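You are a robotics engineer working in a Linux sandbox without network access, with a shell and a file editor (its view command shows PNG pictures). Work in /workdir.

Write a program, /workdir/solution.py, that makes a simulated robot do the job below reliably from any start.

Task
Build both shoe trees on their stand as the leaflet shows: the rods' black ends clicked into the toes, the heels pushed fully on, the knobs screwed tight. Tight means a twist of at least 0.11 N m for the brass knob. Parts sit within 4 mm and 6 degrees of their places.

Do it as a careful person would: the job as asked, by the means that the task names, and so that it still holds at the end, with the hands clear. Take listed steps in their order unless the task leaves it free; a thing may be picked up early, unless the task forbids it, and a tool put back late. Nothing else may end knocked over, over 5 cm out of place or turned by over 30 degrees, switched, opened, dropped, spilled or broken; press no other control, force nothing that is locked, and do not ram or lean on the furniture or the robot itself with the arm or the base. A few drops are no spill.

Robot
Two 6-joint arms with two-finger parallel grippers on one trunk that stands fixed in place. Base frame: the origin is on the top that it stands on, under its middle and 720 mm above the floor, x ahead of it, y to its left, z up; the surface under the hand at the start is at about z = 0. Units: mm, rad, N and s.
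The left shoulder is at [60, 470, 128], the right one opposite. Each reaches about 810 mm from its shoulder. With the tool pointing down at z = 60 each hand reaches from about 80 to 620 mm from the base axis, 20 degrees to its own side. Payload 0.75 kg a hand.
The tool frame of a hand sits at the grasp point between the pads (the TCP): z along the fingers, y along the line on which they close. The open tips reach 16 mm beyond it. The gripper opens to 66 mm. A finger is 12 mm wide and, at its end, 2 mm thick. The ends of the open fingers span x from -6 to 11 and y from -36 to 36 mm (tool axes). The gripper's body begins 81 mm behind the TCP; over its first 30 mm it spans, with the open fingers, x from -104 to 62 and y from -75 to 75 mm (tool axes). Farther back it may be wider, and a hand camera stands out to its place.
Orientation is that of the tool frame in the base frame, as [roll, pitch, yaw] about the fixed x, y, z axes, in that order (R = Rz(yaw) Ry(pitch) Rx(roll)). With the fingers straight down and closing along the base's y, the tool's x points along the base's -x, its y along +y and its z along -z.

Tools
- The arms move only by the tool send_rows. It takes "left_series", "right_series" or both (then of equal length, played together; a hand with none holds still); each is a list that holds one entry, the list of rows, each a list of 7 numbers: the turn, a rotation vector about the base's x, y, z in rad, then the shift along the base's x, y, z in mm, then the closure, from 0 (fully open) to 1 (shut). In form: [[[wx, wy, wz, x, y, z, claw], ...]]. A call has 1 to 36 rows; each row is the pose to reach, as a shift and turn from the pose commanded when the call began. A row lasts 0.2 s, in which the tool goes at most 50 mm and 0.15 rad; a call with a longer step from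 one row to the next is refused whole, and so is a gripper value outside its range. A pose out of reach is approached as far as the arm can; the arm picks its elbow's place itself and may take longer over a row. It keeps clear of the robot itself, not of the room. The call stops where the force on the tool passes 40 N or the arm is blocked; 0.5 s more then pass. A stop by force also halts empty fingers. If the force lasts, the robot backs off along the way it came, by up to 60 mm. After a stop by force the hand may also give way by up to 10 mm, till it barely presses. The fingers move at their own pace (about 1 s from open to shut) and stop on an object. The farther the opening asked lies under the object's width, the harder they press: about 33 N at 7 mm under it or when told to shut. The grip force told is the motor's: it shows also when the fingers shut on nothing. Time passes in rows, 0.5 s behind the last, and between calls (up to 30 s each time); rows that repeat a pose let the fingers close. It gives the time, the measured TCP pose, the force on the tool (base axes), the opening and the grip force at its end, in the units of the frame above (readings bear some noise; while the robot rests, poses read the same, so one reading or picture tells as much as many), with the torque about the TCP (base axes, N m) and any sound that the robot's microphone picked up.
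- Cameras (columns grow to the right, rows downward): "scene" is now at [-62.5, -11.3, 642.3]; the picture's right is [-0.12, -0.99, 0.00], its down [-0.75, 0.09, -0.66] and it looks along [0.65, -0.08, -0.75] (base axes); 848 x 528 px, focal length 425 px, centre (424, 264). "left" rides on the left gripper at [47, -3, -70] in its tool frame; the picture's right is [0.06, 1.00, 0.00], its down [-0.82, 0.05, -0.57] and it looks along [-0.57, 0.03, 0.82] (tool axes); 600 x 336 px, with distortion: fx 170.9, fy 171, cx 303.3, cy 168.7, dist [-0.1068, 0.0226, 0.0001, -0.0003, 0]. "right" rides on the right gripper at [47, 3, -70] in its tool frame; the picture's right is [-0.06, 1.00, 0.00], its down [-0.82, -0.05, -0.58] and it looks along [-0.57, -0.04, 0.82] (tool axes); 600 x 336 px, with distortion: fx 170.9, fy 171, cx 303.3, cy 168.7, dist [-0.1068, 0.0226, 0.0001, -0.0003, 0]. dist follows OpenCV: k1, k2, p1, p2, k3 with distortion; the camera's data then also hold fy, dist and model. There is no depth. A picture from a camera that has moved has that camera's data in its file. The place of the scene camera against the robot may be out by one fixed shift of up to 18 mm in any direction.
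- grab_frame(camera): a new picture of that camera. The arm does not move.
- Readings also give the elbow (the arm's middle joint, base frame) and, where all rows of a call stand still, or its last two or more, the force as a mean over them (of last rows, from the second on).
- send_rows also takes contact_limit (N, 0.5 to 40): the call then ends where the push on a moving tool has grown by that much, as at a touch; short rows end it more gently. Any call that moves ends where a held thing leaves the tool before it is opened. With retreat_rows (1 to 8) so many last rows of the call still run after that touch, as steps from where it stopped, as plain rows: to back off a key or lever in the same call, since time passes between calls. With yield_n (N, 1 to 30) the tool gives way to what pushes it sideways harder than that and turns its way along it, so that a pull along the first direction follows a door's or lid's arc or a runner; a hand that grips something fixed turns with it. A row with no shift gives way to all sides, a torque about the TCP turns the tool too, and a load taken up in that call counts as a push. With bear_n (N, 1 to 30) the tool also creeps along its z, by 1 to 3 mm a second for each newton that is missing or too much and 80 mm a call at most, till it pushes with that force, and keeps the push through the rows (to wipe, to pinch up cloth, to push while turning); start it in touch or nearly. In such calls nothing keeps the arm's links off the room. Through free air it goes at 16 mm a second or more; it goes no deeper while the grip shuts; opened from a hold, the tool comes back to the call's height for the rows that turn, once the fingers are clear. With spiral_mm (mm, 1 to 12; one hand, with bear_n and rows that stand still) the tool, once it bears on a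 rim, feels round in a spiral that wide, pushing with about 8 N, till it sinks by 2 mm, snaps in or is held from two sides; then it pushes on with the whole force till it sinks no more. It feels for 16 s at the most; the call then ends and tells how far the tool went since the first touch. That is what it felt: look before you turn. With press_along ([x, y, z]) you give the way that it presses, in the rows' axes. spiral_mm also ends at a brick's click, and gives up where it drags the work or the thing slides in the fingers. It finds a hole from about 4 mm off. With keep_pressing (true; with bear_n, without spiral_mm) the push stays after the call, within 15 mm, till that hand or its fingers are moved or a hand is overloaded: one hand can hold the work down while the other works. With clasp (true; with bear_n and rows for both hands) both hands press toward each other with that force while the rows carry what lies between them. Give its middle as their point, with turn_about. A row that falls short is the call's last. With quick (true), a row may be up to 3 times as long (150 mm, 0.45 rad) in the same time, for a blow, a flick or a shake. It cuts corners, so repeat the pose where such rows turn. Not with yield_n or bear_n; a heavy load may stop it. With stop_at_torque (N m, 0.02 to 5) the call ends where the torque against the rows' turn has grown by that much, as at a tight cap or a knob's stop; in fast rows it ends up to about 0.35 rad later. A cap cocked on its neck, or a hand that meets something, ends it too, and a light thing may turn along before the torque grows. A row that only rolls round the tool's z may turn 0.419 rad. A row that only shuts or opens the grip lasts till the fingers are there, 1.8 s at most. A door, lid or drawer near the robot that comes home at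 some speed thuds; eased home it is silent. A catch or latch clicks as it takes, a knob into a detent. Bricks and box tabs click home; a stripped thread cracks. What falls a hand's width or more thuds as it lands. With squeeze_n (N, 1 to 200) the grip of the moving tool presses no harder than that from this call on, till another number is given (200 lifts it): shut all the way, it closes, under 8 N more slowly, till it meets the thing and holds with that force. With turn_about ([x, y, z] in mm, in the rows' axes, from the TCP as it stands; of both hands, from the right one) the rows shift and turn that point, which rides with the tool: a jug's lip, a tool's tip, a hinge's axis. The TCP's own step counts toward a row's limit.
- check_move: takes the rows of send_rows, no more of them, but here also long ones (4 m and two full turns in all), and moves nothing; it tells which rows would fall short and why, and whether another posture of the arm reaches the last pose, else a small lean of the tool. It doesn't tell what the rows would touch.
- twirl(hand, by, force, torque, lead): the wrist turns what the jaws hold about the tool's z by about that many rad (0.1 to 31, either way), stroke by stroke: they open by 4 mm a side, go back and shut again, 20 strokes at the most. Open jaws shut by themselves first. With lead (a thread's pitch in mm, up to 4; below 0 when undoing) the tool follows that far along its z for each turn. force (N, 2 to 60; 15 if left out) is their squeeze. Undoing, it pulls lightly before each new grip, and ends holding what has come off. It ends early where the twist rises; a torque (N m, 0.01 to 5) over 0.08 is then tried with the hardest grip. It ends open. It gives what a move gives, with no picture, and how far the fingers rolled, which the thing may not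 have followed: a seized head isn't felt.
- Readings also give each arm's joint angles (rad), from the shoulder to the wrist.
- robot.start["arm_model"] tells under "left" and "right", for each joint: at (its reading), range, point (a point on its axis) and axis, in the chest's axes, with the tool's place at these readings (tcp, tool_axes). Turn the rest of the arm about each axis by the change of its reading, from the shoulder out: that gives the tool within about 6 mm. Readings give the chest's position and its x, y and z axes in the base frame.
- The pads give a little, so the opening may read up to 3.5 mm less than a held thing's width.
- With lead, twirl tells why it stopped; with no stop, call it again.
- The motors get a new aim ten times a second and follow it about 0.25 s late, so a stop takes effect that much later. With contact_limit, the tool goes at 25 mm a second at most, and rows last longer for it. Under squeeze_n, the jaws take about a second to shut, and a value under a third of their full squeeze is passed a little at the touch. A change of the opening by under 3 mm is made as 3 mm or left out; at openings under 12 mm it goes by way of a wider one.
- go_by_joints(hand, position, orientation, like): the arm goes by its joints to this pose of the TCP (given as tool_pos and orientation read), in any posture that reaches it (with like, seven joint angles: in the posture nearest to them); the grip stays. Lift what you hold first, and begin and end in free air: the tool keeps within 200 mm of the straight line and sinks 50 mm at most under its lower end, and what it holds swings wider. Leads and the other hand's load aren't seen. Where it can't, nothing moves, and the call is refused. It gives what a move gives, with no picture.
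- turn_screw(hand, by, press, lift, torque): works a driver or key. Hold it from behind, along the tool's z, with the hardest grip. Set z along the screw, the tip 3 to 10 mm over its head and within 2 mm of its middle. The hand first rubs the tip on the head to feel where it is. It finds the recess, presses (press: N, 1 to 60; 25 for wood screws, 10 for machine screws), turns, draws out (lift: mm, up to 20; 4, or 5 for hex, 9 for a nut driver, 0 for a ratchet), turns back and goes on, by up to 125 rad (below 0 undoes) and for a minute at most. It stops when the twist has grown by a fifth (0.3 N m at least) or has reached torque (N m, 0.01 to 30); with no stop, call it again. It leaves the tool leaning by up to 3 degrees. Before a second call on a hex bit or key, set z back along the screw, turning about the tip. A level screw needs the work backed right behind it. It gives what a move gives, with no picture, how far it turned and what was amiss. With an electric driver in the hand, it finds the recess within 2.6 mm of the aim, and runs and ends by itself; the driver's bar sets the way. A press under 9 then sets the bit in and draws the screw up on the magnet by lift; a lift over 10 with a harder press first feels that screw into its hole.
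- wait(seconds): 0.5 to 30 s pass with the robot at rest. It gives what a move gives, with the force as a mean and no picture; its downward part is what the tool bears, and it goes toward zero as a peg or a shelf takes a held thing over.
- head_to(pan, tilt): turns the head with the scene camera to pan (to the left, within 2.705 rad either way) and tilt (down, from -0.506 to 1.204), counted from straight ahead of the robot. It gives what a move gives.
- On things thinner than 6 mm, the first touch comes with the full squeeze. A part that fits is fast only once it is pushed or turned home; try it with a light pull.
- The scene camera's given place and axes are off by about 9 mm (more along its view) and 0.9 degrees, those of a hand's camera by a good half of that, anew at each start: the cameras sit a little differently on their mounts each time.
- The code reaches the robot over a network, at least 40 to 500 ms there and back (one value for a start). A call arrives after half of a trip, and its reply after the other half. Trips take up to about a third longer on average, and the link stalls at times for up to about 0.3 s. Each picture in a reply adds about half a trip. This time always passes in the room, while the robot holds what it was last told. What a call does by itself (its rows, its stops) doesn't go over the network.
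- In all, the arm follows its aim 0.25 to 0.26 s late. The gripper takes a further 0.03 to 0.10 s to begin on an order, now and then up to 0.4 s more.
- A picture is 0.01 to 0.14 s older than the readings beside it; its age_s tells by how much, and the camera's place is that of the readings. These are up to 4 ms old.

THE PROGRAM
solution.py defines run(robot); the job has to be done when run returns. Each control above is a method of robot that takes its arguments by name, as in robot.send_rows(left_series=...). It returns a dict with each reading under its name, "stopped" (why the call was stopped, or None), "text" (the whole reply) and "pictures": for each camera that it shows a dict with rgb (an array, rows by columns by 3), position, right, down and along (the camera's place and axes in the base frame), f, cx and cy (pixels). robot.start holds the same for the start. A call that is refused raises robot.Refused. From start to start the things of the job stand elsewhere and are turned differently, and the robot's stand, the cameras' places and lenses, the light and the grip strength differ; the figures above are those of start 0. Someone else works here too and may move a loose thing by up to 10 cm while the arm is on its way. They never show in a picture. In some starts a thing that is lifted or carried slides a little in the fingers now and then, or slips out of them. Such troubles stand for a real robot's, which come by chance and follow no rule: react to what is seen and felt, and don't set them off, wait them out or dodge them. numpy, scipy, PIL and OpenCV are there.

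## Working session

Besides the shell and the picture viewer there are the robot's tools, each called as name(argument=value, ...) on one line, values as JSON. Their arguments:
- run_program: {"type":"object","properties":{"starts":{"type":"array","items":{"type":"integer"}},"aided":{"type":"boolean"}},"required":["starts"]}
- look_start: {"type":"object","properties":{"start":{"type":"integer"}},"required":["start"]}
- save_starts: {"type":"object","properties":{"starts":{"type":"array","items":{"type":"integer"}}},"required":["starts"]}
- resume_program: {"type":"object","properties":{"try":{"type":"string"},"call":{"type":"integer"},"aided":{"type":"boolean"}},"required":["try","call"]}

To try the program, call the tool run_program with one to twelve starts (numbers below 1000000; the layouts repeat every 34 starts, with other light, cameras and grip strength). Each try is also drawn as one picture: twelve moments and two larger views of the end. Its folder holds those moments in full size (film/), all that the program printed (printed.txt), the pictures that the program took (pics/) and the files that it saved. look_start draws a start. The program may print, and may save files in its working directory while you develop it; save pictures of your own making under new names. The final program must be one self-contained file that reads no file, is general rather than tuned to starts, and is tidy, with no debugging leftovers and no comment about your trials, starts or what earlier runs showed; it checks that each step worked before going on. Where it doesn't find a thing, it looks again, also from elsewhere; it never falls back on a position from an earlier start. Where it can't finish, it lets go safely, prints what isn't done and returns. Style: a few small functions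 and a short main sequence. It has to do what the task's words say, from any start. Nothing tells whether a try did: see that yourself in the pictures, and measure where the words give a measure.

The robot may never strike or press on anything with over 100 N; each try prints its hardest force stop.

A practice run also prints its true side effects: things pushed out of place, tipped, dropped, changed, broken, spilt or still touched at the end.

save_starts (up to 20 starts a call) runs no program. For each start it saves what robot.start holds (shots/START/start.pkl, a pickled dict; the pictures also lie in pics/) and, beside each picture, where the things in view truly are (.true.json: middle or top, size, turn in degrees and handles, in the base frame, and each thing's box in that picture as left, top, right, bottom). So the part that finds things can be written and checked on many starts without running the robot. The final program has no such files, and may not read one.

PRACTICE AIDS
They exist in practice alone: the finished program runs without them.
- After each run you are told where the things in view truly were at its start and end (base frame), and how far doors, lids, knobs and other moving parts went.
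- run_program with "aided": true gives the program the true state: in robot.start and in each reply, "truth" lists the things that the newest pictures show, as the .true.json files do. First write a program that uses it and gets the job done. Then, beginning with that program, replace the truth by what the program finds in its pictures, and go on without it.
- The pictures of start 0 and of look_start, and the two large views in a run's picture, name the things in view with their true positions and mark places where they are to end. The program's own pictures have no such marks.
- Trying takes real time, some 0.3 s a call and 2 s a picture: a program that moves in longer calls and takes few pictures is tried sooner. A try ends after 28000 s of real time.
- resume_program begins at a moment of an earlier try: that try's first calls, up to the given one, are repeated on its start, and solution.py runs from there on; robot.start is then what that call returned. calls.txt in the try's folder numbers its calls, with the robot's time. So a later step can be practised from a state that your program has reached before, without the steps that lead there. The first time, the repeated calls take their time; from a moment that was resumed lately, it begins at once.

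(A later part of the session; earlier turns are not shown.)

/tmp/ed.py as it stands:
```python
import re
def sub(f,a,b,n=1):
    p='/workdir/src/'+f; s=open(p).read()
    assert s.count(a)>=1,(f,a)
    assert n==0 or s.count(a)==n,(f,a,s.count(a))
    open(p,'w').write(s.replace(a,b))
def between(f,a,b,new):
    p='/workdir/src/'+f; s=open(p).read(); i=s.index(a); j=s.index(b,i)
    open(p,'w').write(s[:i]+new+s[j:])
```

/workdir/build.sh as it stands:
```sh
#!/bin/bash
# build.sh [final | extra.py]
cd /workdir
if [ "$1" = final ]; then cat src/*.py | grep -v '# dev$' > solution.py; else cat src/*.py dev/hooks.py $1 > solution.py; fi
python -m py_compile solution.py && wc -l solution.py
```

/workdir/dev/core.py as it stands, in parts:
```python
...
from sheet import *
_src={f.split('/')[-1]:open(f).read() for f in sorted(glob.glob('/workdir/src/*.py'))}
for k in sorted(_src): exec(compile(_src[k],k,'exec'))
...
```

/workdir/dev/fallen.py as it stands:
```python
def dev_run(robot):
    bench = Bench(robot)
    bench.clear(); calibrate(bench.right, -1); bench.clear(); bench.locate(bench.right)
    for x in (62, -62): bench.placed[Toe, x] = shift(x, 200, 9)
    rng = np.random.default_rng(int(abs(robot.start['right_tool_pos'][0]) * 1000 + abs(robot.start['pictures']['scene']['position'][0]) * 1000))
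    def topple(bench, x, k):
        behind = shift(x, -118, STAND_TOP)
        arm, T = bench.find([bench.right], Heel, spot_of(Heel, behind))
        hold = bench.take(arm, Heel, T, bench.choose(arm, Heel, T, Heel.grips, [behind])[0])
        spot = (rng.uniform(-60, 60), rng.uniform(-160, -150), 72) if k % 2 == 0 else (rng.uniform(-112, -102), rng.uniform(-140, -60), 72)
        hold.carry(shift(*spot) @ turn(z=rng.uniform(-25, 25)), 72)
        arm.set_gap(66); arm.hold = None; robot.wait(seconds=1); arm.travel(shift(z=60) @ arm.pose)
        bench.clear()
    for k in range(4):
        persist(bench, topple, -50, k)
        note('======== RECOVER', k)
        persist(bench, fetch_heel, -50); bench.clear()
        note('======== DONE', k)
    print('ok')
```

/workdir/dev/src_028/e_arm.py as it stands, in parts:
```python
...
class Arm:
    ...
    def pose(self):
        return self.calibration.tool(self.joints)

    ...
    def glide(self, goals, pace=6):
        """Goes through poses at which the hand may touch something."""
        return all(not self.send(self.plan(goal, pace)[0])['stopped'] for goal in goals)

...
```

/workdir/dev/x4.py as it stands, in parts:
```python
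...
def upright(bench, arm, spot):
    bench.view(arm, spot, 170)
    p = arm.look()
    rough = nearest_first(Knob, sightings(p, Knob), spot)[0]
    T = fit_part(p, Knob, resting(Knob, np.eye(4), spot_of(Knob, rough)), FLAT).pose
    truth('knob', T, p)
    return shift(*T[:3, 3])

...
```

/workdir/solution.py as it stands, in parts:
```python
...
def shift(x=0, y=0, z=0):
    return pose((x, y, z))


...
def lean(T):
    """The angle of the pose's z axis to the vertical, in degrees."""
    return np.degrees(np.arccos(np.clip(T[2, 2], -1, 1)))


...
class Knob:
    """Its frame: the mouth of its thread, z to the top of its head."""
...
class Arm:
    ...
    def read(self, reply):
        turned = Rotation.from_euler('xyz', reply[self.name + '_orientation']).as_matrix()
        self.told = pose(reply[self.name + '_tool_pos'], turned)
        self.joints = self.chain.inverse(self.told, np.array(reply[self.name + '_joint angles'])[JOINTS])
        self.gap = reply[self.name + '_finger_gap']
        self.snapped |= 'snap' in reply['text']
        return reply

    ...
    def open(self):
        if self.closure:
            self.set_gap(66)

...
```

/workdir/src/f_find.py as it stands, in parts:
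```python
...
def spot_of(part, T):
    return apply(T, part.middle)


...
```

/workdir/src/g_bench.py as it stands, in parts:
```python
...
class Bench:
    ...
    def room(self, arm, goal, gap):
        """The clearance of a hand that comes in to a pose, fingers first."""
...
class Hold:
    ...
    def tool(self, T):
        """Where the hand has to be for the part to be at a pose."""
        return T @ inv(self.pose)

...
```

run_program(starts=[2041,2043,2045,2047,2052,2056])

```text
start 2041: the program ran to its end; ended at 687 s after 310 calls; force stops 0; side effects: none; picture: runs/029_start2041/film.png
truly, at the start (base frame, mm): cedar toe piece middle [288.0, 232.0, 35.0], turned -5.0 degrees; cedar heel piece middle [177.0, -384.0, 31.0], turned -105.0 degrees; cedar toe piece middle [402.0, 232.0, 35.0], turned 5.0 degrees; cedar heel piece middle [268.0, -422.0, 35.0], turned -90.0 degrees; steel rod middle [271.0, -267.0, 23.0], turned 0.0 degrees; steel rod middle [321.0, -267.0, 23.0], turned 0.0 degrees; brass knob middle [260.0, 334.0, 20.0], turned -172.0 degrees; steel rod middle [371.0, -267.0, 23.0], turned 0.0 degrees; steel rod middle [421.0, -267.0, 23.0], turned 0.0 degrees; brass knob middle [440.0, 338.0, 20.0], turned -80.0 degrees; leaflet middle [619.0, -410.0, 133.0], turned -90.0 degrees; shoe tree stand middle [345.0, -25.0, 29.0], turned -90.0 degrees; grey work board middle [345.0, -25.0, 12.0], turned -90.0 degrees; leaflet middle [609.0, 354.0, 133.0], turned -88.0 degrees; yellow football shirt middle [627.0, -15.0, 35.0], its own corners (two of the hem, then the upper outer ends) [[546.0, -10.0, 2.0], [622.0, 8.0, 1.0], [643.0, -113.0, 1.0], [566.0, 58.0, 3.0]], the middle of its top edge [719.0, -68.0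, 2.0], 17% lying open
truly, at the end (base frame, mm): cedar toe piece middle [288.0, 232.0, 35.0], turned -5.0 degrees; cedar heel piece middle [400.0, -205.0, 35.0], turned -89.0 degrees; cedar toe piece middle [402.0, 232.0, 35.0], turned 5.0 degrees; cedar heel piece middle [290.0, -207.0, 35.0], turned -86.0 degrees; steel rod middle [270.0, -267.0, 23.0], turned 1.0 degrees; steel rod middle [319.0, -266.0, 25.0], turned -7.0 degrees; brass knob middle [260.0, 334.0, 20.0], turned -172.0 degrees; steel rod middle [370.0, -267.0, 23.0], turned 1.0 degrees; steel rod middle [419.0, -266.0, 25.0], turned -7.0 degrees; brass knob middle [440.0, 338.0, 20.0], turned -80.0 degrees; shoe tree stand middle [345.0, -25.0, 29.0], turned -90.0 degrees; grey work board middle [345.0, -25.0, 12.0], turned -90.0 degrees; leaflet middle [619.0, -410.0, 133.0], turned -90.0 degrees; yellow football shirt middle [627.0, -15.0, 35.0], its own corners (two of the hem, then the upper outer ends) [[546.0, -10.0, 2.0], [622.0, 8.0, 1.0], [643.0, -113.0, 1.0], [566.0, 58.0, 3.0]], the middle of its top edge [719.0, -68.0, 2.0], 17% lying open; leaflet middle [609.0, 354.0, 133.0], turned -88.0 degrees
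eel
    grip, place = bench.choose(arm, Heel, T, Heel.grips, [behind, *swung])
                  ~~~~~~~~~~~~^^^^^^^^^^^^^^^^^^^^^^^^^^^^^^^^^^^^^^^^^^^^
  File "solution.py", line 1829, in w
    try: r = fn(*a, **k)
             ~~^^^^^^^^^
  File "solution.py", line 1186, in choose
    raise Failed(f'there is no room to take the {part.name}')
<run_path>.Failed: there is no room to take the heel

start 2043: the program ran to its end; ended at 1370 s after 602 calls; force stops 0; side effects: none; picture: runs/029_start2043/film.png
truly, at the start (base frame, mm): cedar toe piece middle [288.0, 232.0, 35.0], turned -5.0 degrees; cedar heel piece middle [329.0, -439.0, 35.0], turned -34.0 degrees; cedar toe piece middle [402.0, 232.0, 35.0], turned 5.0 degrees; cedar heel piece middle [191.0, -315.0, 34.0], turned -52.0 degrees; steel rod middle [271.0, -267.0, 23.0], turned 0.0 degrees; steel rod middle [321.0, -267.0, 23.0], turned 0.0 degrees; brass knob middle [452.0, 384.0, 20.0], turned 151.0 degrees; steel rod middle [371.0, -267.0, 23.0], turned 0.0 degrees; steel rod middle [421.0, -267.0, 23.0], turned 0.0 degrees; brass knob middle [472.0, 192.0, 20.0], turned 44.0 degrees; shoe tree stand middle [345.0, -25.0, 29.0], turned -90.0 degrees; grey work board middle [345.0, -25.0, 12.0], turned -90.0 degrees; leaflet middle [615.0, 345.0, 133.0], turned -88.0 degrees; yellow football shirt middle [627.0, -15.0, 35.0], its own corners (two of the hem, then the upper outer ends) [[546.0, -10.0, 2.0], [622.0, 8.0, 1.0], [643.0, -113.0, 1.0], [566.0, 58.0, 3.0]], the middle of its top edge [719.0, -68.0, 2.0], 17% lying open
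truly, at the end (base frame, mm): cedar toe piece middle [288.0, 232.0, 35.0], turned -5.0 degrees; cedar heel piece middle [295.0, -130.0, 57.0], turned -91.0 degrees; cedar toe piece middle [402.0, 232.0, 35.0], turned 5.0 degrees; cedar heel piece middle [137.0, -134.0, 25.0], turned -75.0 degrees; steel rod middle [270.0, -267.0, 23.0], turned 2.0 degrees; steel rod middle [320.0, -267.0, 23.0], turned -1.0 degrees; brass knob middle [452.0, 384.0, 20.0], turned 151.0 degrees; steel rod middle [370.0, -267.0, 23.0], turned 2.0 degrees; steel rod middle [420.0, -267.0, 23.0], turned -2.0 degrees; brass knob middle [472.0, 192.0, 20.0], turned 44.0 degrees; shoe tree stand middle [345.0, -25.0, 29.0], turned -90.0 degrees; grey work board middle [345.0, -25.0, 12.0], turned -90.0 degrees; leaflet middle [615.0, 345.0, 133.0], turned -88.0 degrees; leaflet middle [619.0, -410.0, 133.0], turned -90.0 degrees
ok

start 2045: the program ran to its end; ended at 973 s after 411 calls; force stops 0; side effects: none; picture: runs/029_start2045/film.png
truly, at the start (base frame, mm): cedar toe piece middle [288.0, 282.0, 35.0], turned -5.0 degrees; cedar heel piece middle [213.0, -298.0, 35.0], turned 92.0 degrees; cedar toe piece middle [402.0, 282.0, 35.0], turned 5.0 degrees; cedar heel piece middle [348.0, -443.0, 26.0], turned 151.0 degrees; steel rod middle [271.0, -217.0, 23.0], turned 0.0 degrees; steel rod middle [321.0, -217.0, 23.0], turned 0.0 degrees; brass knob middle [186.0, 332.0, 11.0], turned -88.0 degrees; steel rod middle [371.0, -217.0, 23.0], turned 0.0 degrees; steel rod middle [421.0, -217.0, 23.0], turned 0.0 degrees; brass knob middle [468.0, 415.0, 20.0], turned -33.0 degrees; shoe tree stand middle [345.0, 25.0, 29.0], turned -90.0 degrees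; grey work board middle [345.0, 25.0, 12.0], turned -90.0 degrees; leaflet middle [616.0, 398.0, 133.0], turned -90.0 degrees; yellow football shirt middle [627.0, 35.0, 35.0], its own corners (two of the hem, then the upper outer ends) [[546.0, 39.0, 2.0], [622.0, 58.0, 1.0], [643.0, -63.0, 1.0], [566.0, 108.0, 3.0]], the middle of its top edge [719.0, -18.0, 2.0], 17% lying open; leaflet middle [619.0, -360.0, 133.0], turned -90.0 degrees
truly, at the end (base frame, mm): cedar toe piece middle [288.0, 283.0, 35.0], turned -5.0 degrees; cedar heel piece middle [294.0, -92.0, 58.0], turned -90.0 degrees; cedar toe piece middle [402.0, 283.0, 35.0], turned 5.0 degrees; cedar heel piece middle [348.0, -443.0, 26.0], turned 151.0 degrees; steel rod middle [270.0, -216.0, 23.0], turned 1.0 degrees; steel rod middle [321.0, -216.0, 23.0], turned 1.0 degrees; brass knob middle [186.0, 332.0, 11.0], turned -88.0 degrees; steel rod middle [366.0, -218.0, 25.0], turned -13.0 degrees; steel rod middle [421.0, -216.0, 23.0], turned 0.0 degrees; brass knob middle [468.0, 416.0, 20.0], turned -33.0 degrees; shoe tree stand middle [346.0, 26.0, 29.0], turned -90.0 degrees; grey work board middle [345.0, 26.0, 12.0], turned -90.0 degrees; leaflet middle [619.0, -360.0, 133.0], turned -90.0 degrees; leaflet middle [616.0, 398.0, 133.0], turned -90.0 degrees
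ok

start 2047: the program ran to its end; ended at 2915 s after 1012 calls; force stops 0; side effects: none; picture: runs/029_start2047/film.png
truly, at the start (base frame, mm): cedar toe piece middle [288.0, 232.0, 35.0], turned -5.0 degrees; cedar heel piece middle [233.0, -381.0, 35.0], turned 76.0 degrees; cedar toe piece middle [402.0, 232.0, 35.0], turned 5.0 degrees; cedar heel piece middle [413.0, -375.0, 35.0], turned 69.0 degrees; steel rod middle [271.0, -267.0, 23.0], turned 0.0 degrees; steel rod middle [321.0, -267.0, 23.0], turned 0.0 degrees; brass knob middle [461.0, 343.0, 20.0], turned -18.0 degrees; steel rod middle [371.0, -267.0, 23.0], turned 0.0 degrees; steel rod middle [421.0, -267.0, 23.0], turned 0.0 degrees; brass knob middle [239.0, 358.0, 20.0], turned -103.0 degrees; shoe tree stand middle [345.0, -25.0, 29.0], turned -90.0 degrees; grey work board middle [345.0, -25.0, 12.0], turned -90.0 degrees; leaflet middle [618.0, 351.0, 133.0], turned -89.0 degrees; yellow football shirt middle [627.0, -15.0, 35.0], its own corners (two of the hem, then the upper outer ends) [[546.0, -11.0, 2.0], [622.0, 8.0, 1.0], [643.0, -113.0, 1.0], [566.0, 58.0, 3.0]], the middle of its top edge [719.0, -68.0, 2.0], 17% lying open
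truly, at the end (base frame, mm): cedar toe piece middle [290.0, 232.0, 35.0], turned -5.0 degrees; cedar heel piece middle [297.0, -133.0, 57.0], turned -91.0 degrees; cedar toe piece middle [404.0, 233.0, 35.0], turned 5.0 degrees; cedar heel piece middle [402.0, -206.0, 35.0], turned -168.0 degrees; steel rod middle [278.0, -265.0, 25.0], turned 8.0 degrees; steel rod middle [326.0, -267.0, 23.0], turned 0.0 degrees; brass knob middle [462.0, 344.0, 20.0], turned -18.0 degrees; steel rod middle [376.0, -269.0, 23.0], turned 0.0 degrees; steel rod middle [423.0, -265.0, 25.0], turned -12.0 degrees; brass knob middle [240.0, 357.0, 20.0], turned -103.0 degrees; shoe tree stand middle [349.0, -24.0, 29.0], turned -90.0 degrees; grey work board middle [349.0, -25.0, 12.0], turned -90.0 degrees; leaflet middle [618.0, 351.0, 133.0], turned -89.0 degrees; leaflet middle [619.0, -410.0, 133.0], turned -90.0 degrees
ok

start 2052: the program ran to its end; ended at 683 s after 296 calls; force stops 0; side effects: none; picture: runs/029_start2052/film.png
truly, at the start (base frame, mm): cedar toe piece middle [288.0, 232.0, 35.0], turned -5.0 degrees; cedar heel piece middle [282.0, -466.0, 31.0], turned -2.0 degrees; cedar toe piece middle [402.0, 232.0, 35.0], turned 5.0 degrees; cedar heel piece middle [174.0, -294.0, 30.0], turned -150.0 degrees; steel rod middle [271.0, -267.0, 23.0], turned 0.0 degrees; steel rod middle [321.0, -267.0, 23.0], turned 0.0 degrees; brass knob middle [356.0, 350.0, 20.0], turned -134.0 degrees; steel rod middle [371.0, -267.0, 23.0], turned 0.0 degrees; steel rod middle [421.0, -267.0, 23.0], turned 0.0 degrees; brass knob middle [218.0, 369.0, 20.0], turned -3.0 degrees; shoe tree stand middle [345.0, -25.0, 29.0], turned -90.0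 degrees; grey work board middle [345.0, -25.0, 12.0], turned -90.0 degrees; yellow football shirt middle [627.0, -15.0, 35.0], its own corners (two of the hem, then the upper outer ends) [[546.0, -11.0, 2.0], [622.0, 8.0, 1.0], [643.0, -113.0, 1.0], [566.0, 58.0, 3.0]], the middle of its top edge [719.0, -68.0, 2.0], 17% lying open; leaflet middle [612.0, 345.0, 133.0], turned -89.0 degrees; leaflet middle [619.0, -410.0, 133.0], turned -90.0 degrees
truly, at the end (base frame, mm): cedar toe piece middle [288.0, 232.0, 35.0], turned -5.0 degrees; cedar heel piece middle [133.0, -158.0, 25.0], turned -41.0 degrees; cedar toe piece middle [402.0, 232.0, 35.0], turned 5.0 degrees; cedar heel piece middle [295.0, -136.0, 57.0], turned -91.0 degrees; steel rod middle [271.0, -267.0, 23.0], turned 0.0 degrees; steel rod middle [320.0, -269.0, 23.0], turned -1.0 degrees; brass knob middle [356.0, 350.0, 20.0], turned -134.0 degrees; steel rod middle [370.0, -267.0, 23.0], turned -2.0 degrees; steel rod middle [421.0, -267.0, 23.0], turned 0.0 degrees; brass knob middle [218.0, 369.0, 20.0], turned -3.0 degrees; shoe tree stand middle [345.0, -25.0, 29.0], turned -90.0 degrees; grey work board middle [345.0, -25.0, 12.0], turned -90.0 degrees; leaflet middle [612.0, 345.0, 133.0], turned -89.0 degrees; leaflet middle [619.0, -410.0, 133.0], turned -90.0 degrees
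ok

start 2056: the program ran to its end; ended at 1143 s after 459 calls; force stops 0; side effects: none; picture: runs/029_start2056/film.png
truly, at the start (base frame, mm): cedar toe piece middle [288.0, 232.0, 35.0], turned -5.0 degrees; cedar heel piece middle [181.0, -321.0, 31.0], turned 141.0 degrees; cedar toe piece middle [402.0, 232.0, 35.0], turned 5.0 degrees; cedar heel piece middle [374.0, -465.0, 31.0], turned -14.0 degrees; steel rod middle [271.0, -267.0, 23.0], turned 0.0 degrees; steel rod middle [321.0, -267.0, 23.0], turned 0.0 degrees; brass knob middle [317.0, 409.0, 11.0], turned -39.0 degrees; steel rod middle [371.0, -267.0, 23.0], turned 0.0 degrees; steel rod middle [421.0, -267.0, 23.0], turned 0.0 degrees; brass knob middle [264.0, 453.0, 11.0], turned 19.0 degrees; shoe tree stand middle [345.0, -25.0, 29.0], turned -90.0 degrees; grey work board middle [345.0, -25.0, 12.0], turned -90.0 degrees; leaflet middle [615.0, 323.0, 133.0], turned -91.0 degrees; yellow football shirt middle [627.0, -15.0, 35.0], its own corners (two of the hem, then the upper outer ends) [[546.0, -11.0, 2.0], [622.0, 8.0, 1.0], [643.0, -113.0, 1.0], [566.0, 58.0, 3.0]], the middle of its top edge [719.0, -68.0, 2.0], 17% lying open
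truly, at the end (base frame, mm): cedar toe piece middle [288.0, 232.0, 35.0], turned -5.0 degrees; cedar heel piece middle [328.0, -138.0, 58.0], turned -176.0 degrees; cedar toe piece middle [402.0, 232.0, 35.0], turned 5.0 degrees; cedar heel piece middle [136.0, -128.0, 26.0], turned -31.0 degrees; steel rod middle [271.0, -267.0, 23.0], turned 0.0 degrees; steel rod middle [320.0, -267.0, 23.0], turned 1.0 degrees; brass knob middle [317.0, 409.0, 11.0], turned -39.0 degrees; steel rod middle [373.0, -265.0, 25.0], turned 9.0 degrees; steel rod middle [420.0, -267.0, 23.0], turned -2.0 degrees; brass knob middle [264.0, 453.0, 11.0], turned 19.0 degrees; shoe tree stand middle [345.0, -25.0, 29.0], turned -90.0 degrees; grey work board middle [345.0, -25.0, 12.0], turned -90.0 degrees; leaflet middle [615.0, 323.0, 133.0], turned -91.0 degrees; leaflet middle [619.0, -410.0, 133.0], turned -90.0 degrees
ok
```

```bash
cd /workdir; for d in runs/029_*; do echo $d; grep -E "====|MISHAP|find ->|put down|leant|STOP" $d/log.txt | sed -e 's/^[0-9]* //' -e 's/  */ /g' | awk '/RECOVER/{p=1} p{print} /DONE/{p=0}' | cut -c1-100 | head -34; done
```

```text
runs/029_start2041
165s ======== RECOVER 0
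171s find -> [right <50.1 -158.1 34.2 | h-80.0 z(0.6 -87.4 +)>]
219s put down <28.3 -182.0 33.9 | h9.4 z(87.5 0.7 +)>
238s find -> [right <29.0 -180.1 34.4 | h-0.3 z(89.8 0.1 -)>]
238s MISHAP there is no room to take the heel
259s find -> [right <-76.1 -396.9 8.9 | h0.1 z(-0.0 0.0 +)>]
296s put down <-50.5 -119.0 31.6 | h0.4 z(0.3 -0.1 +)>
306s ======== DONE 0
344s ======== RECOVER 1
351s find -> [right <-215.8 -86.0 8.4 | h-92.5 z(-13.9 -6.0 +)>]
410s put down <-48.4 -113.1 37.6 | h0.0 z(-0.6 -0.9 +)>
419s ======== DONE 1
476s ======== RECOVER 2
482s find -> [right <-48.2 -216.0 43.8 | h16.8 z(-3.0 77.8 -)>]
542s put down <-28.6 -190.9 45.2 | h106.5 z(-77.0 -3.9 -)>
564s find -> [right <-28.2 -179.9 34.4 | h3.7 z(-86.0 -4.0 +)>]
564s MISHAP there is no room to take the heel
585s find -> [right <-28.5 -180.0 34.7 | h3.7 z(-85.9 -4.1 +)>]
585s MISHAP there is no room to take the heel
606s find -> [right <28.5 -180.0 35.1 | h-1.3 z(89.4 0.2 -)>]
606s MISHAP there is no room to take the heel
627s find -> [right <-28.4 -180.0 34.7 | h3.7 z(-85.9 -4.1 +)>]
627s MISHAP there is no room to take the heel
648s find -> [right <28.8 -179.7 34.5 | h-0.1 z(89.6 0.4 -)>]
648s MISHAP there is no room to take the heel
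668s find -> [right <-28.5 -180.2 34.7 | h2.7 z(-86.2 -3.8 +)>]
668s MISHAP there is no room to take the heel
687s find -> [right <28.6 -180.0 35.1 | h-1.6 z(89.3 0.2 -)>]
687s MISHAP there is no room to take the heel
runs/029_start2043
153s ======== RECOVER 0
158s find -> [right <-45.3 -162.7 34.4 | h81.5 z(-2.9 -83.5 +)>]
158s MISHAP there is no room to take the heel
179s find -> [right <-15.4 -414.2 8.9 | h55.3 z(-0.0 -0.0 +)>]
219s MISHAP the right hand was stopped on its way
237s put down <-14.3 -413.1 9.1 | h55.5 z(-0.4 -0.2 +)>
260s find -> [right <-59.1 -214.1 58.0 | h-164.2 z(14.3 -59.0 -)>]
316s put down <-73.2 -239.1 56.8 | h-74.5 z(59.0 14.5 -)>
338s find -> [right <-67.1 -241.4 54.8 | h-85.6 z(54.2 16.3 -)>]
384s put down <-43.9 -253.3 62.2 | h4.7 z(-15.9 54.4 -)>
399s find -> [right <-39.4 -265.1 49.4 | h13.3 z(-20.0 67.9 -)>]
455s put down <-22.6 -234.6 54.0 | h106.5 z(-67.0 -20.5 -)>
473s find -> [right <-32.2 -243.0 51.3 | h107.5 z(-59.8 -18.6 -)>]
542s put down <-60.0 -228.5 53.5 | h-162.2 z(19.0 -58.8 -)>
548s MISHAP the heel could not be stood up
567s find -> [right <-61.9 -221.8 53.5 | h-139.9 z(18.6 -62.2 -)>]
623s put down <-74.6 -249.4 55.1 | h-50.0 z(62.1 18.7 -)>
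645s find -> [right <-67.6 -245.7 54.1 | h-56.7 z(53.5 17.9 -)>]
715s put down <-41.7 -256.9 60.7 | h34.5 z(-17.9 53.4 -)>
735s find -> [right <-39.0 -267.2 49.3 | h69.3 z(-20.0 67.6 -)>]
795s put down <-25.2 -235.9 53.7 | h160.6 z(-66.5 -20.9 -)>
806s find -> [right <-32.9 -241.2 51.4 | h148.3 z(-60.2 -18.9 -)>]
854s put down <-61.3 -228.7 53.0 | h-122.5 z(18.7 -60.1 -)>
859s MISHAP the heel could not be stood up
891s find -> [right <-14.0 -412.5 8.9 | h56.1 z(-0.0 -0.0 +)>]
931s put down <-51.1 -118.0 31.2 | h-0.3 z(0.0 -0.0 +)>
940s ======== DONE 0
988s ======== RECOVER 1
1018s find -> [right <-50.9 -174.2 34.0 | h1.1 z(1.4 -75.0 +)>]
1082s put down <-51.1 -118.0 31.6 | h0.0 z(-0.1 -0.0 +)>
1093s ======== DONE 1
1137s ======== RECOVER 2
1145s find -> [right <50.2 -169.8 35.2 | h18.8 z(0.9 -89.1 +)>]
1200s put down <-52.0 -117.3 33.1 | h0.4 z(0.2 0.1 +)>
runs/029_start2045
177s ======== RECOVER 0
183s find -> [right <-51.8 -160.5 34.6 | h69.5 z(3.2 -84.1 +)>]
248s put down <-73.7 -181.4 35.5 | h160.7 z(84.0 3.4 +)>
271s find -> [right <-70.6 -176.4 33.8 | h131.5 z(84.3 2.1 +)>]
346s put down <-47.0 -202.2 39.2 | h-135.8 z(-2.1 84.9 +)>
369s find -> [right <-46.5 -195.1 29.5 | h-170.8 z(-0.6 54.6 +)>]
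435s put down <-48.9 -119.5 31.1 | h-0.1 z(-0.1 0.1 +)>
445s ======== DONE 0
488s ======== RECOVER 1
495s find -> [right <-202.3 -167.9 6.5 | h61.6 z(-15.7 8.6 +)>]
541s put down <-49.1 -115.0 36.9 | h0.3 z(-0.3 -0.7 +)>
558s ======== DONE 1
619s ======== RECOVER 2
626s find -> [right <1.0 -212.0 38.2 | h51.4 z(4.5 82.9 -)>]
690s put down <24.8 -190.1 40.2 | h141.0 z(-82.9 4.1 -)>
712s find -> [right <-18.5 -186.5 34.8 | h-2.5 z(87.5 -2.5 +)>]
779s put down <-48.3 -115.4 38.4 | h0.5 z(-0.7 -0.4 +)>
797s ======== DONE 2
867s ======== RECOVER 3
874s find -> [right <-203.8 -132.0 -0.2 | h12.5 z(-0.0 -0.0 +)>]
900s # send_rows {} STOP stopped in row 6 (right hand): the held thing left the tool; the commanded 
900s MISHAP the right hand was stopped on its way
918s find -> [right <-223.1 -114.4 -0.1 | h-17.1 z(-0.0 -0.0 +)>]
957s put down <-50.7 -117.1 32.1 | h-0.0 z(0.2 0.1 +)>
973s ======== DONE 3
runs/029_start2047
189s ======== RECOVER 0
195s find -> [right <51.0 -178.6 8.9 | h-177.1 z(-0.0 -0.0 +)>]
217s MISHAP the heel is no longer where it was
235s find -> [right <50.6 -178.4 8.9 | h-175.6 z(-0.1 -0.0 +)>]
267s MISHAP the heel was missed
280s find -> [right <46.2 -159.6 34.5 | h-86.9 z(2.1 -87.8 +)>]
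280s MISHAP there is no room to take the heel
303s find -> [right <-50.9 -378.8 8.9 | h172.4 z(-0.0 0.0 +)>]
350s put down <-49.8 -117.8 31.9 | h-0.1 z(0.2 -0.3 +)>
359s ======== DONE 0
398s ======== RECOVER 1
404s find -> [right <-209.9 -151.5 6.9 | h47.9 z(12.5 13.4 +)>]
440s put down <-50.1 -115.2 37.8 | h-0.2 z(-0.7 -0.4 +)>
450s ======== DONE 1
499s ======== RECOVER 2
1026s MISHAP no heel was found
1476s MISHAP no heel was found
1503s find -> [right <71.2 -177.0 34.9 | h25.0 z(-89.7 -0.3 +)>]
1503s MISHAP there is no room to take the heel
1914s find -> [right <70.9 -177.3 35.1 | h69.2 z(-88.7 -1.3 +)>]
1914s MISHAP there is no room to take the heel
2156s find -> [right <71.5 -177.4 35.1 | h35.8 z(-89.1 -0.9 +)>]
2156s MISHAP there is no room to take the heel
2514s find -> [right <71.4 -177.2 35.0 | h179.5 z(-89.5 0.5 +)>]
2569s MISHAP the heel was missed
2652s find -> [right <-1.4 -183.0 9.0 | h3.1 z(-0.0 -0.0 +)>]
2717s put down <-51.0 -117.7 29.9 | h0.0 z(-0.3 -0.1 +)>
2728s ======== DONE 2
2785s ======== RECOVER 3
2806s find -> [right <51.1 -155.9 34.8 | h-77.4 z(12.6 -77.4 -)>]
2806s MISHAP there is no room to take the heel
2847s find -> [right <51.0 -155.7 34.9 | h-78.1 z(11.9 -78.1 +)>]
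2847s MISHAP there is no room to take the heel
2870s find -> [right <-219.3 -60.2 7.7 | h9.6 z(-18.0 -4.0 +)>]
runs/029_start2052
167s ======== RECOVER 0
173s find -> [right <0.4 -165.6 34.4 | h-29.7 z(0.4 -83.7 +)>]
235s put down <-50.4 -118.6 31.6 | h-0.4 z(0.1 -0.2 +)>
248s ======== DONE 0
292s ======== RECOVER 1
299s find -> [right <-164.8 -95.5 25.9 | h92.3 z(-2.3 87.7 +)>]
373s put down <-47.8 -115.2 39.5 | h0.6 z(-1.4 -0.4 +)>
391s ======== DONE 1
443s ======== RECOVER 2
465s find -> [right <-62.3 -435.0 4.2 | h86.9 z(0.9 -11.6 +)>]
526s put down <-50.7 -118.5 31.2 | h-0.2 z(0.1 0.1 +)>
545s ======== DONE 2
620s ======== RECOVER 3
628s find -> [right <-32.3 -189.5 15.9 | h5.6 z(-1.2 16.0 +)>]
672s put down <-49.3 -114.6 37.1 | h-0.1 z(-0.6 -0.6 +)>
683s ======== DONE 3
runs/029_start2056
156s ======== RECOVER 0
161s find -> [right <0.2 -168.1 34.9 | h-77.0 z(0.3 -83.8 +)>]
206s put down <-20.3 -189.6 37.7 | h14.0 z(83.2 0.3 +)>
224s find -> [right <-17.5 -181.8 33.8 | h12.5 z(80.8 2.9 +)>]
224s MISHAP there is no room to take the heel
243s find -> [right <29.9 -434.4 4.6 | h75.7 z(-0.2 -12.7 +)>]
282s put down <-49.6 -119.1 31.0 | h-0.3 z(-0.2 -0.3 +)>
300s ======== DONE 0
351s ======== RECOVER 1
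373s find -> [right <0.4 -207.2 35.0 | h-128.6 z(-0.1 89.9 -)>]
404s MISHAP the heel is no longer where it was
424s find -> [right <-232.9 -99.6 7.0 | h17.1 z(-17.5 -6.9 +)>]
467s put down <-49.7 -113.9 37.5 | h-0.0 z(-0.3 -0.9 +)>
476s ======== DONE 1
526s ======== RECOVER 2
605s find -> [right <-21.6 -192.2 44.8 | h1.3 z(88.8 1.2 -)>]
605s MISHAP there is no room to take the heel
842s find -> [right <1.2 -194.4 8.8 | h88.1 z(0.1 0.0 +)>]
904s put down <-49.6 -115.9 35.5 | h-0.1 z(-0.4 -0.5 +)>
922s ======== DONE 2
1036s ======== RECOVER 3
1048s find -> [right <-69.4 -63.1 32.5 | h157.1 z(0.0 0.0 +)>]
1070s MISHAP the heel is no longer where it was
1086s find -> [right <-69.3 -63.1 32.5 | h156.6 z(0.0 0.0 +)>]
1133s put down <-48.2 -117.6 29.4 | h-0.2 z(-0.1 -0.3 +)>
1143s ======== DONE 3
```

```bash
cd /workdir; ./build.sh final; grep -n -E "note\(|truth|checkpoint|_ST|# dev|pickle|open\(['\"]|imwrite|start [0-9]|trial|run 0" solution.py; echo ---; grep -n "#" solution.py; echo ---; awk 'length>120' solution.py | wc -l; awk 'length>130{print FILENAME": "FNR": "length}' solution.py; python - <<'E'
import ast,re
s=open('/workdir/solution.py').read(); t=ast.parse(s)
names=[n.name for n in ast.walk(t) if isinstance(n,(ast.FunctionDef,ast.ClassDef))]
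for n in t.body:
    if isinstance(n,ast.Assign):
        names+=[x.id for tg in n.targets for x in ast.walk(tg) if isinstance(x,ast.Name)]
print('unused:',[n for n in names if len(re.findall(r'\b'+n+r'\b',s))<2])
import builtins
defined=set(dir(builtins))|{x.id for x in ast.walk(t) if isinstance(x,ast.Name) and isinstance(x.ctx,ast.Store)}|set(names)|{a.arg for x in ast.walk(t) if isinstance(x,ast.arguments) for a in x.args+x.kwonlyargs+[y for y in (x.vararg,x.kwarg) if y]}|{(a.asname or a.name) for x in ast.walk(t) if isinstance(x,(ast.Import,ast.ImportFrom)) for a in x.names}|{x.name for x in ast.walk(t) if isinstance(x,ast.ExceptHandler)}
print('undefined:',{x.id for x in ast.walk(t) if isinstance(x,ast.Name)}-defined)
# locals that are set but never read
for f in ast.walk(t):
    if isinstance(f,ast.FunctionDef):
        st={x.id for x in ast.walk(f) if isinstance(x,ast.Name) and isinstance(x.ctx,ast.Store)}
        ld={x.id for x in ast.walk(f) if isinstance(x,ast.Name) and isinstance(x.ctx,ast.Load)}
        ar={a.arg for a in f.args.args}-{'self','cls'}
        if (st|ar)-ld-{'_'}: print(f.name,(st|ar)-ld-{'_'})
print(re.findall(r'\n\n\n\n+',s).__len__(),'triple blanks')
E
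python -c "import sys; sys.path.insert(0,'/workdir'); import solution; print('imports ok')"
```

```text
1763 solution.py
898:    for k in np.flatnonzero(stats[:, cv2.CC_STAT_AREA] > 20)[1:]:
902:        size = stats[k, cv2.CC_STAT_AREA] / max(cv2.contourArea(shape), 1)
1016:    trials = [[fit_part(picture, Knob, T, spread((2, (0.2, 0.2, 6)))) for picture in pictures] for T in guesses]
1017:    fits = max(trials, key=lambda fits: sum(fit.share for fit in fits))
---
25:# ---------------------------------------------------------------- poses
94:# ---------------------------------------------------------------- shapes
96:# Edges are (points, directions, cues). A cue tells what is seen to the left of the direction.
324:# ---------------------------------------------------------------- pictures
474:# ---------------------------------------------------------------- arms
576:COMPLIANCE = np.array([5.7, 4.3, 4.3, 14, 9, 20]) * 1e-6  # rad per N mm
835:# ---------------------------------------------------------------- finding things
1024:# ---------------------------------------------------------------- the bench
1318:# ---------------------------------------------------------------- the steps
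1322:STROKE = 320  # degrees
1323:SNUG, TIGHT = 0.1, 0.22  # N m; the felt twist holds some 0.03 of the wrist's own friction
1713:# ---------------------------------------------------------------- the job
---
6
unused: ['run']
undefined: set()
1 triple blanks
imports ok
```

```bash
cd /workdir; python - <<'E'
exec(open('/tmp/ed.py').read())
sub('f_find.py','trials','pairs',2)
import glob,re
files=sorted(glob.glob('/workdir/src/*.py'))
for k,f in enumerate(files):
    s=open(f).read().strip('\n')+'\n'
    open(f,'w').write(('\n\n' if k and not s.startswith(' ') else '')+s)
E
./build.sh final; awk 'length>120{print FNR": "$0}' solution.py
```

```text
1763 solution.py
631:         self.read(self.robot.go_by_joints(hand=self.name, position=T[:3, 3].tolist(), like=np.insert(aim, 2, 0).tolist(),
1148:             yield from sorted(self.sighted, key=lambda T: sum(norm(spot_of(part, T) - spot) < 25 for spot in self.hemmed_in))
1338:     arm.glide([hold.tool(T) for T in (shift(0, -9, 2) @ nose_down, shift(0, 2, 2) @ nose_down, shift(0, 2, 0.5) @ place)])
1486:     """Stands a heel behind a tree's rods and gives its pose. One that has fallen over may have to be swung round first."""
1524:     """The grip and the place for a knob's next move: upright to where both arms reach, or else one turn nearer to upright."""
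1546:         if arm is bench.right and lean(T) < 10 and any(bench.room(arm, T @ G, Knob.opening) > 3 for G in Knob.screwing_grips):Traceback (most recent call last):
  File "<stdin>", line 2, in <module>
  File "<string>", line 5, in sub
AssertionError: ('f_find.py', 'trials', 3)
```

```bash
cd /workdir; python - <<'E'
exec(open('/tmp/ed.py').read())
sub('f_find.py','trials','pairs',3)
sub('e_arm.py','''        self.read(self.robot.go_by_joints(hand=self.name, position=T[:3, 3].tolist(), like=np.insert(aim, 2, 0).tolist(),
                                          orientation=Rotation.from_matrix(T[:3, :3]).as_euler('xyz').tolist()))
''','''        orientation, like = Rotation.from_matrix(T[:3, :3]).as_euler('xyz').tolist(), np.insert(aim, 2, 0).tolist()
        self.read(self.robot.go_by_joints(hand=self.name, position=T[:3, 3].tolist(), orientation=orientation,
                                          like=like))
''')
sub('g_bench.py','''            yield from sorted(self.sighted, key=lambda T: sum(norm(spot_of(part, T) - spot) < 25 for spot in self.hemmed_in))
''','''            yield from sorted(self.sighted,
                              key=lambda T: sum(norm(spot_of(part, T) - spot) < 25 for spot in self.hemmed_in))
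''')
sub('h_steps.py','''    arm.glide([hold.tool(T) for T in (shift(0, -9, 2) @ nose_down, shift(0, 2, 2) @ nose_down, shift(0, 2, 0.5) @ place)])
''','''    way = shift(0, -9, 2) @ nose_down, shift(0, 2, 2) @ nose_down, shift(0, 2, 0.5) @ place
    arm.glide(map(hold.tool, way))
''')
sub('h_steps.py','''"""Stands a heel behind a tree's rods and gives its pose. One that has fallen over may have to be swung round first."""''',
'''"""Stands a heel behind a tree's rods and gives its pose. A fallen one may have to be swung round first."""''')
sub('h_steps.py','''"""The grip and the place for a knob's next move: upright to where both arms reach, or else one turn nearer to upright."""''',
'''"""The grip and the place for a knob's next move: upright to where both arms reach, or else nearer to upright."""''')
sub('h_steps.py','''        if arm is bench.right and lean(T) < 10 and any(bench.room(arm, T @ G, Knob.opening) > 3 for G in Knob.screwing_grips):
''','''        ready = arm is bench.right and lean(T) < 10
        if ready and any(bench.room(arm, T @ grip, Knob.opening) > 3 for grip in Knob.screwing_grips):
''')
import glob,re
files=sorted(glob.glob('/workdir/src/*.py'))
for k,f in enumerate(files):
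    s=open(f).read().strip('\n')+'\n'
    open(f,'w').write(('\n\n' if k else '')+s)
E
./build.sh final; awk 'length>120{print FNR": "$0}' solution.py; python - <<'E'
import re; s=open('/workdir/solution.py').read(); print(len(re.findall(r'\n\n\n\n',s)))
import sys; sys.path.insert(0,'/workdir'); import solution; print('ok')
E
diff <(cat dev/src_028/*.py | grep -v '# dev$') solution.py; cp solution.py dev/final_030.py
```

```text
1767 solution.py
0
ok
93d92
< 
290c289,290
<     middle, rests, width, opening = np.array([0, 2, 22]), [np.eye(4)], 52, 66
---
>     middle, width, opening = np.array([0, 2, 22]), 52, 66
>     rests = [np.eye(4), *(turn(x=90) @ turn(z=roll) for roll in range(0, 360, 30))]
292c292
<              for pitch in sorted(range(-40, 50, 10), key=abs) for yaw in (90, -90, 0, 180)]
---
>              for pitch in sorted(range(-100, 110, 10), key=abs) for yaw in (90, -90, 0, 180)]
322a323
> 
630,631c631,633
<         self.read(self.robot.go_by_joints(hand=self.name, position=T[:3, 3].tolist(), like=np.insert(aim, 2, 0).tolist(),
<                                           orientation=Rotation.from_matrix(T[:3, :3]).as_euler('xyz').tolist()))
---
>         orientation, like = Rotation.from_matrix(T[:3, :3]).as_euler('xyz').tolist(), np.insert(aim, 2, 0).tolist()
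>         self.read(self.robot.go_by_joints(hand=self.name, position=T[:3, 3].tolist(), orientation=orientation,
>                                           like=like))
960,961c962,963
< def guesses(picture, part, rough):
<     """The poses worth fitting for a part that was sighted roughly."""
---
> def guesses(picture, part, rough, rest):
>     """The poses worth fitting for a part that was sighted roughly and lies in one of its ways."""
968,972c970,982
<     poses = []
<     for rest in part.rests:
<         turns = [resting(part, turn(z=yaw) @ rest, spot) for yaw in range(0, 360, 20)]
<         poses += sorted(turns, key=lambda T: -overlap(picture, part, T))[:5]
<     return poses
---
>     turns = [resting(part, turn(z=yaw) @ rest, spot) for yaw in range(0, 360, 20)]
>     return sorted(turns, key=lambda T: -overlap(picture, part, T))[:5]
> 
> 
> def fits_from(picture, part, guess):
>     """Fits a part as leaning and as lying flat. Flat is the likelier, and fallen over the least likely."""
>     loose = fit_part(picture, part, guess, spread(((4, 4, 3), (5, 5, 8)))).pose
>     flat = shift(*spot_of(part, loose)[:2] - spot_of(part, guess)[:2]) @ guess
>     flat = about(spot_of(part, flat), turn(z=np.degrees(step_between(guess, loose)[5]))) @ flat
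>     leaning, lying = fit_part(picture, part, loose, spread((2, 3))), fit_part(picture, part, flat, FLAT)
>     doubt = 0.2 * (lean(guess) > 45)
>     leaning.share, lying.share = leaning.share - doubt, lying.share + 0.15 - doubt
>     return leaning, lying
976c986
<     """Fits a part that was sighted roughly, lying flat or else leaning. Gives its pose, or None."""
---
>     """Fits a part that was sighted roughly, the right way up or else fallen over. Gives its pose, or None."""
978,987c988,994
<     for guess in guesses(picture, part, rough):
<         loose = fit_part(picture, part, guess, spread(((4, 4, 3), (5, 5, 8))))
<         fits.append(fit_part(picture, part, loose.pose, spread((2, 3))))
<         flat = shift(*spot_of(part, loose.pose)[:2] - spot_of(part, guess)[:2]) @ guess
<         yaw = np.degrees(step_between(guess, loose.pose)[5])
<         flat = about(spot_of(part, flat), turn(z=yaw)) @ flat
<         fits.append(fit_part(picture, part, flat, FLAT))
<         fits[-1].share += 0.15
<     fit = max(fits, key=lambda fit: fit.share * (fit.count > 25))
<     return fit.pose if fit.share > 0.65 and fit.count > 25 else None
---
>     for rests in part.rests[:1], part.rests[1:]:
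>         fits += [fit for rest in rests for guess in guesses(picture, part, rough, rest)
>                  for fit in fits_from(picture, part, guess)]
>         best = max(fits, key=lambda fit: fit.share * (fit.count > 25))
>         if best.share > 0.85:
>             break
>     return best.pose if best.share > 0.65 and best.count > 25 else None
1010,1011c1017,1018
<     trials = [[fit_part(picture, Knob, T, spread((2, (0.2, 0.2, 6)))) for picture in pictures] for T in guesses]
<     fits = max(trials, key=lambda fits: sum(fit.share for fit in fits))
---
>     pairs = [[fit_part(picture, Knob, T, spread((2, (0.2, 0.2, 6)))) for picture in pictures] for T in guesses]
>     fits = max(pairs, key=lambda fits: sum(fit.share for fit in fits))
1142c1149,1150
<             yield from sorted(self.sighted, key=lambda T: sum(norm(spot_of(part, T) - spot) < 25 for spot in self.hemmed_in))
---
>             yield from sorted(self.sighted,
>                               key=lambda T: sum(norm(spot_of(part, T) - spot) < 25 for spot in self.hemmed_in))
1259,1261c1267,1274
<     def see(self, guess):
<         picture = self.arm.look()
<         return fit_part(picture, self.part, guess, spread(((3, 0.5, 3), (0.7, 4, 0.7))), picture.tool)
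---
>     def see(self, *guesses):
>         """Fits the part in the fingers, from the first guess that proves good or else from the best."""
>         picture, fits = self.arm.look(), []
>         for guess in guesses:
>             fits.append(fit_part(picture, self.part, guess, spread(((3, 0.5, 3), (0.7, 4, 0.7))), picture.tool))
>             if fits[-1].share > 0.6:
>                 break
>         return max(fits, key=lambda fit: fit.share)
1270c1283,1284
<         fit = self.see(self.seen)
---
>         slips = product((0, 12), (0, 15, -15, 30, -30))
>         fit = self.see(*(about((3, 0, 8), turn(y=pivot)) @ shift(z=slide) @ self.seen for slide, pivot in slips))
1326c1340,1341
<     arm.glide([hold.tool(T) for T in (shift(0, -9, 2) @ nose_down, shift(0, 2, 2) @ nose_down, shift(0, 2, 0.5) @ place)])
---
>     way = shift(0, -9, 2) @ nose_down, shift(0, 2, 2) @ nose_down, shift(0, 2, 0.5) @ place
>     arm.glide(map(hold.tool, way))
1398a1414
>     arm.move(arm.over(arm.pose, 100))
1405c1421,1422
<         if not arm.snapped:
---
>         slid_off = step_between(touch, arm.pose)[1] > 9
>         if not (arm.snapped or slid_off):
1470a1488,1503
> def fetch_heel(bench, x):
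>     """Stands a heel behind a tree's rods and gives its pose. A fallen one may have to be swung round first."""
>     behind, expected = shift(x, -118, STAND_TOP), []
>     for _ in range(4):
>         arm, T = bench.find([bench.right], Heel, spot_of(Heel, behind), *expected)
>         if outside(T[:3, 3], [(x - 8, -128, 28), (x + 8, -75, 37)]) < 0 and norm(step_between(T, behind)[3:]) < 0.2:
>             return T
>         swung = [about(spot_of(Heel, T), turn(z=yaw)) @ T for yaw in (90, -90, 50, -50) if lean(T) > 45]
>         grip, place = bench.choose(arm, Heel, T, Heel.grips, [behind, *swung])
>         bench.take(arm, Heel, T, grip).put_down(place, 72)
>         if place is behind:
>             return behind
>         expected = [place]
>     raise Failed('the heel could not be stood up')
> 
> 
1472d1504
<     behind = shift(x, -118, STAND_TOP)
1474,1478c1506
<     arm, T = bench.find([bench.right], Heel, spot_of(Heel, behind))
<     if outside(T[:3, 3], [(x - 8, -128, 28), (x + 8, -75, 37)]) > 0 or norm(step_between(T, behind)[3:]) > 0.2:
<         bench.take(arm, Heel, T, bench.choose(arm, Heel, T, Heel.grips, [behind])[0]).put_down(behind, 72)
<         T = behind
<     picture, T = see_heel(bench, T)
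---
>     picture, T = see_heel(bench, fetch_heel(bench, x))
1499c1527
<     """The grip and the place for a knob's next move: upright to where both arms reach, or else one turn nearer to upright."""
---
>     """The grip and the place for a knob's next move: upright to where both arms reach, or else nearer to upright."""
1521c1549,1550
<         if arm is bench.right and lean(T) < 10 and any(bench.room(arm, T @ G, Knob.opening) > 3 for G in Knob.screwing_grips):
---
>         ready = arm is bench.right and lean(T) < 10
>         if ready and any(bench.room(arm, T @ grip, Knob.opening) > 3 for grip in Knob.screwing_grips):
```

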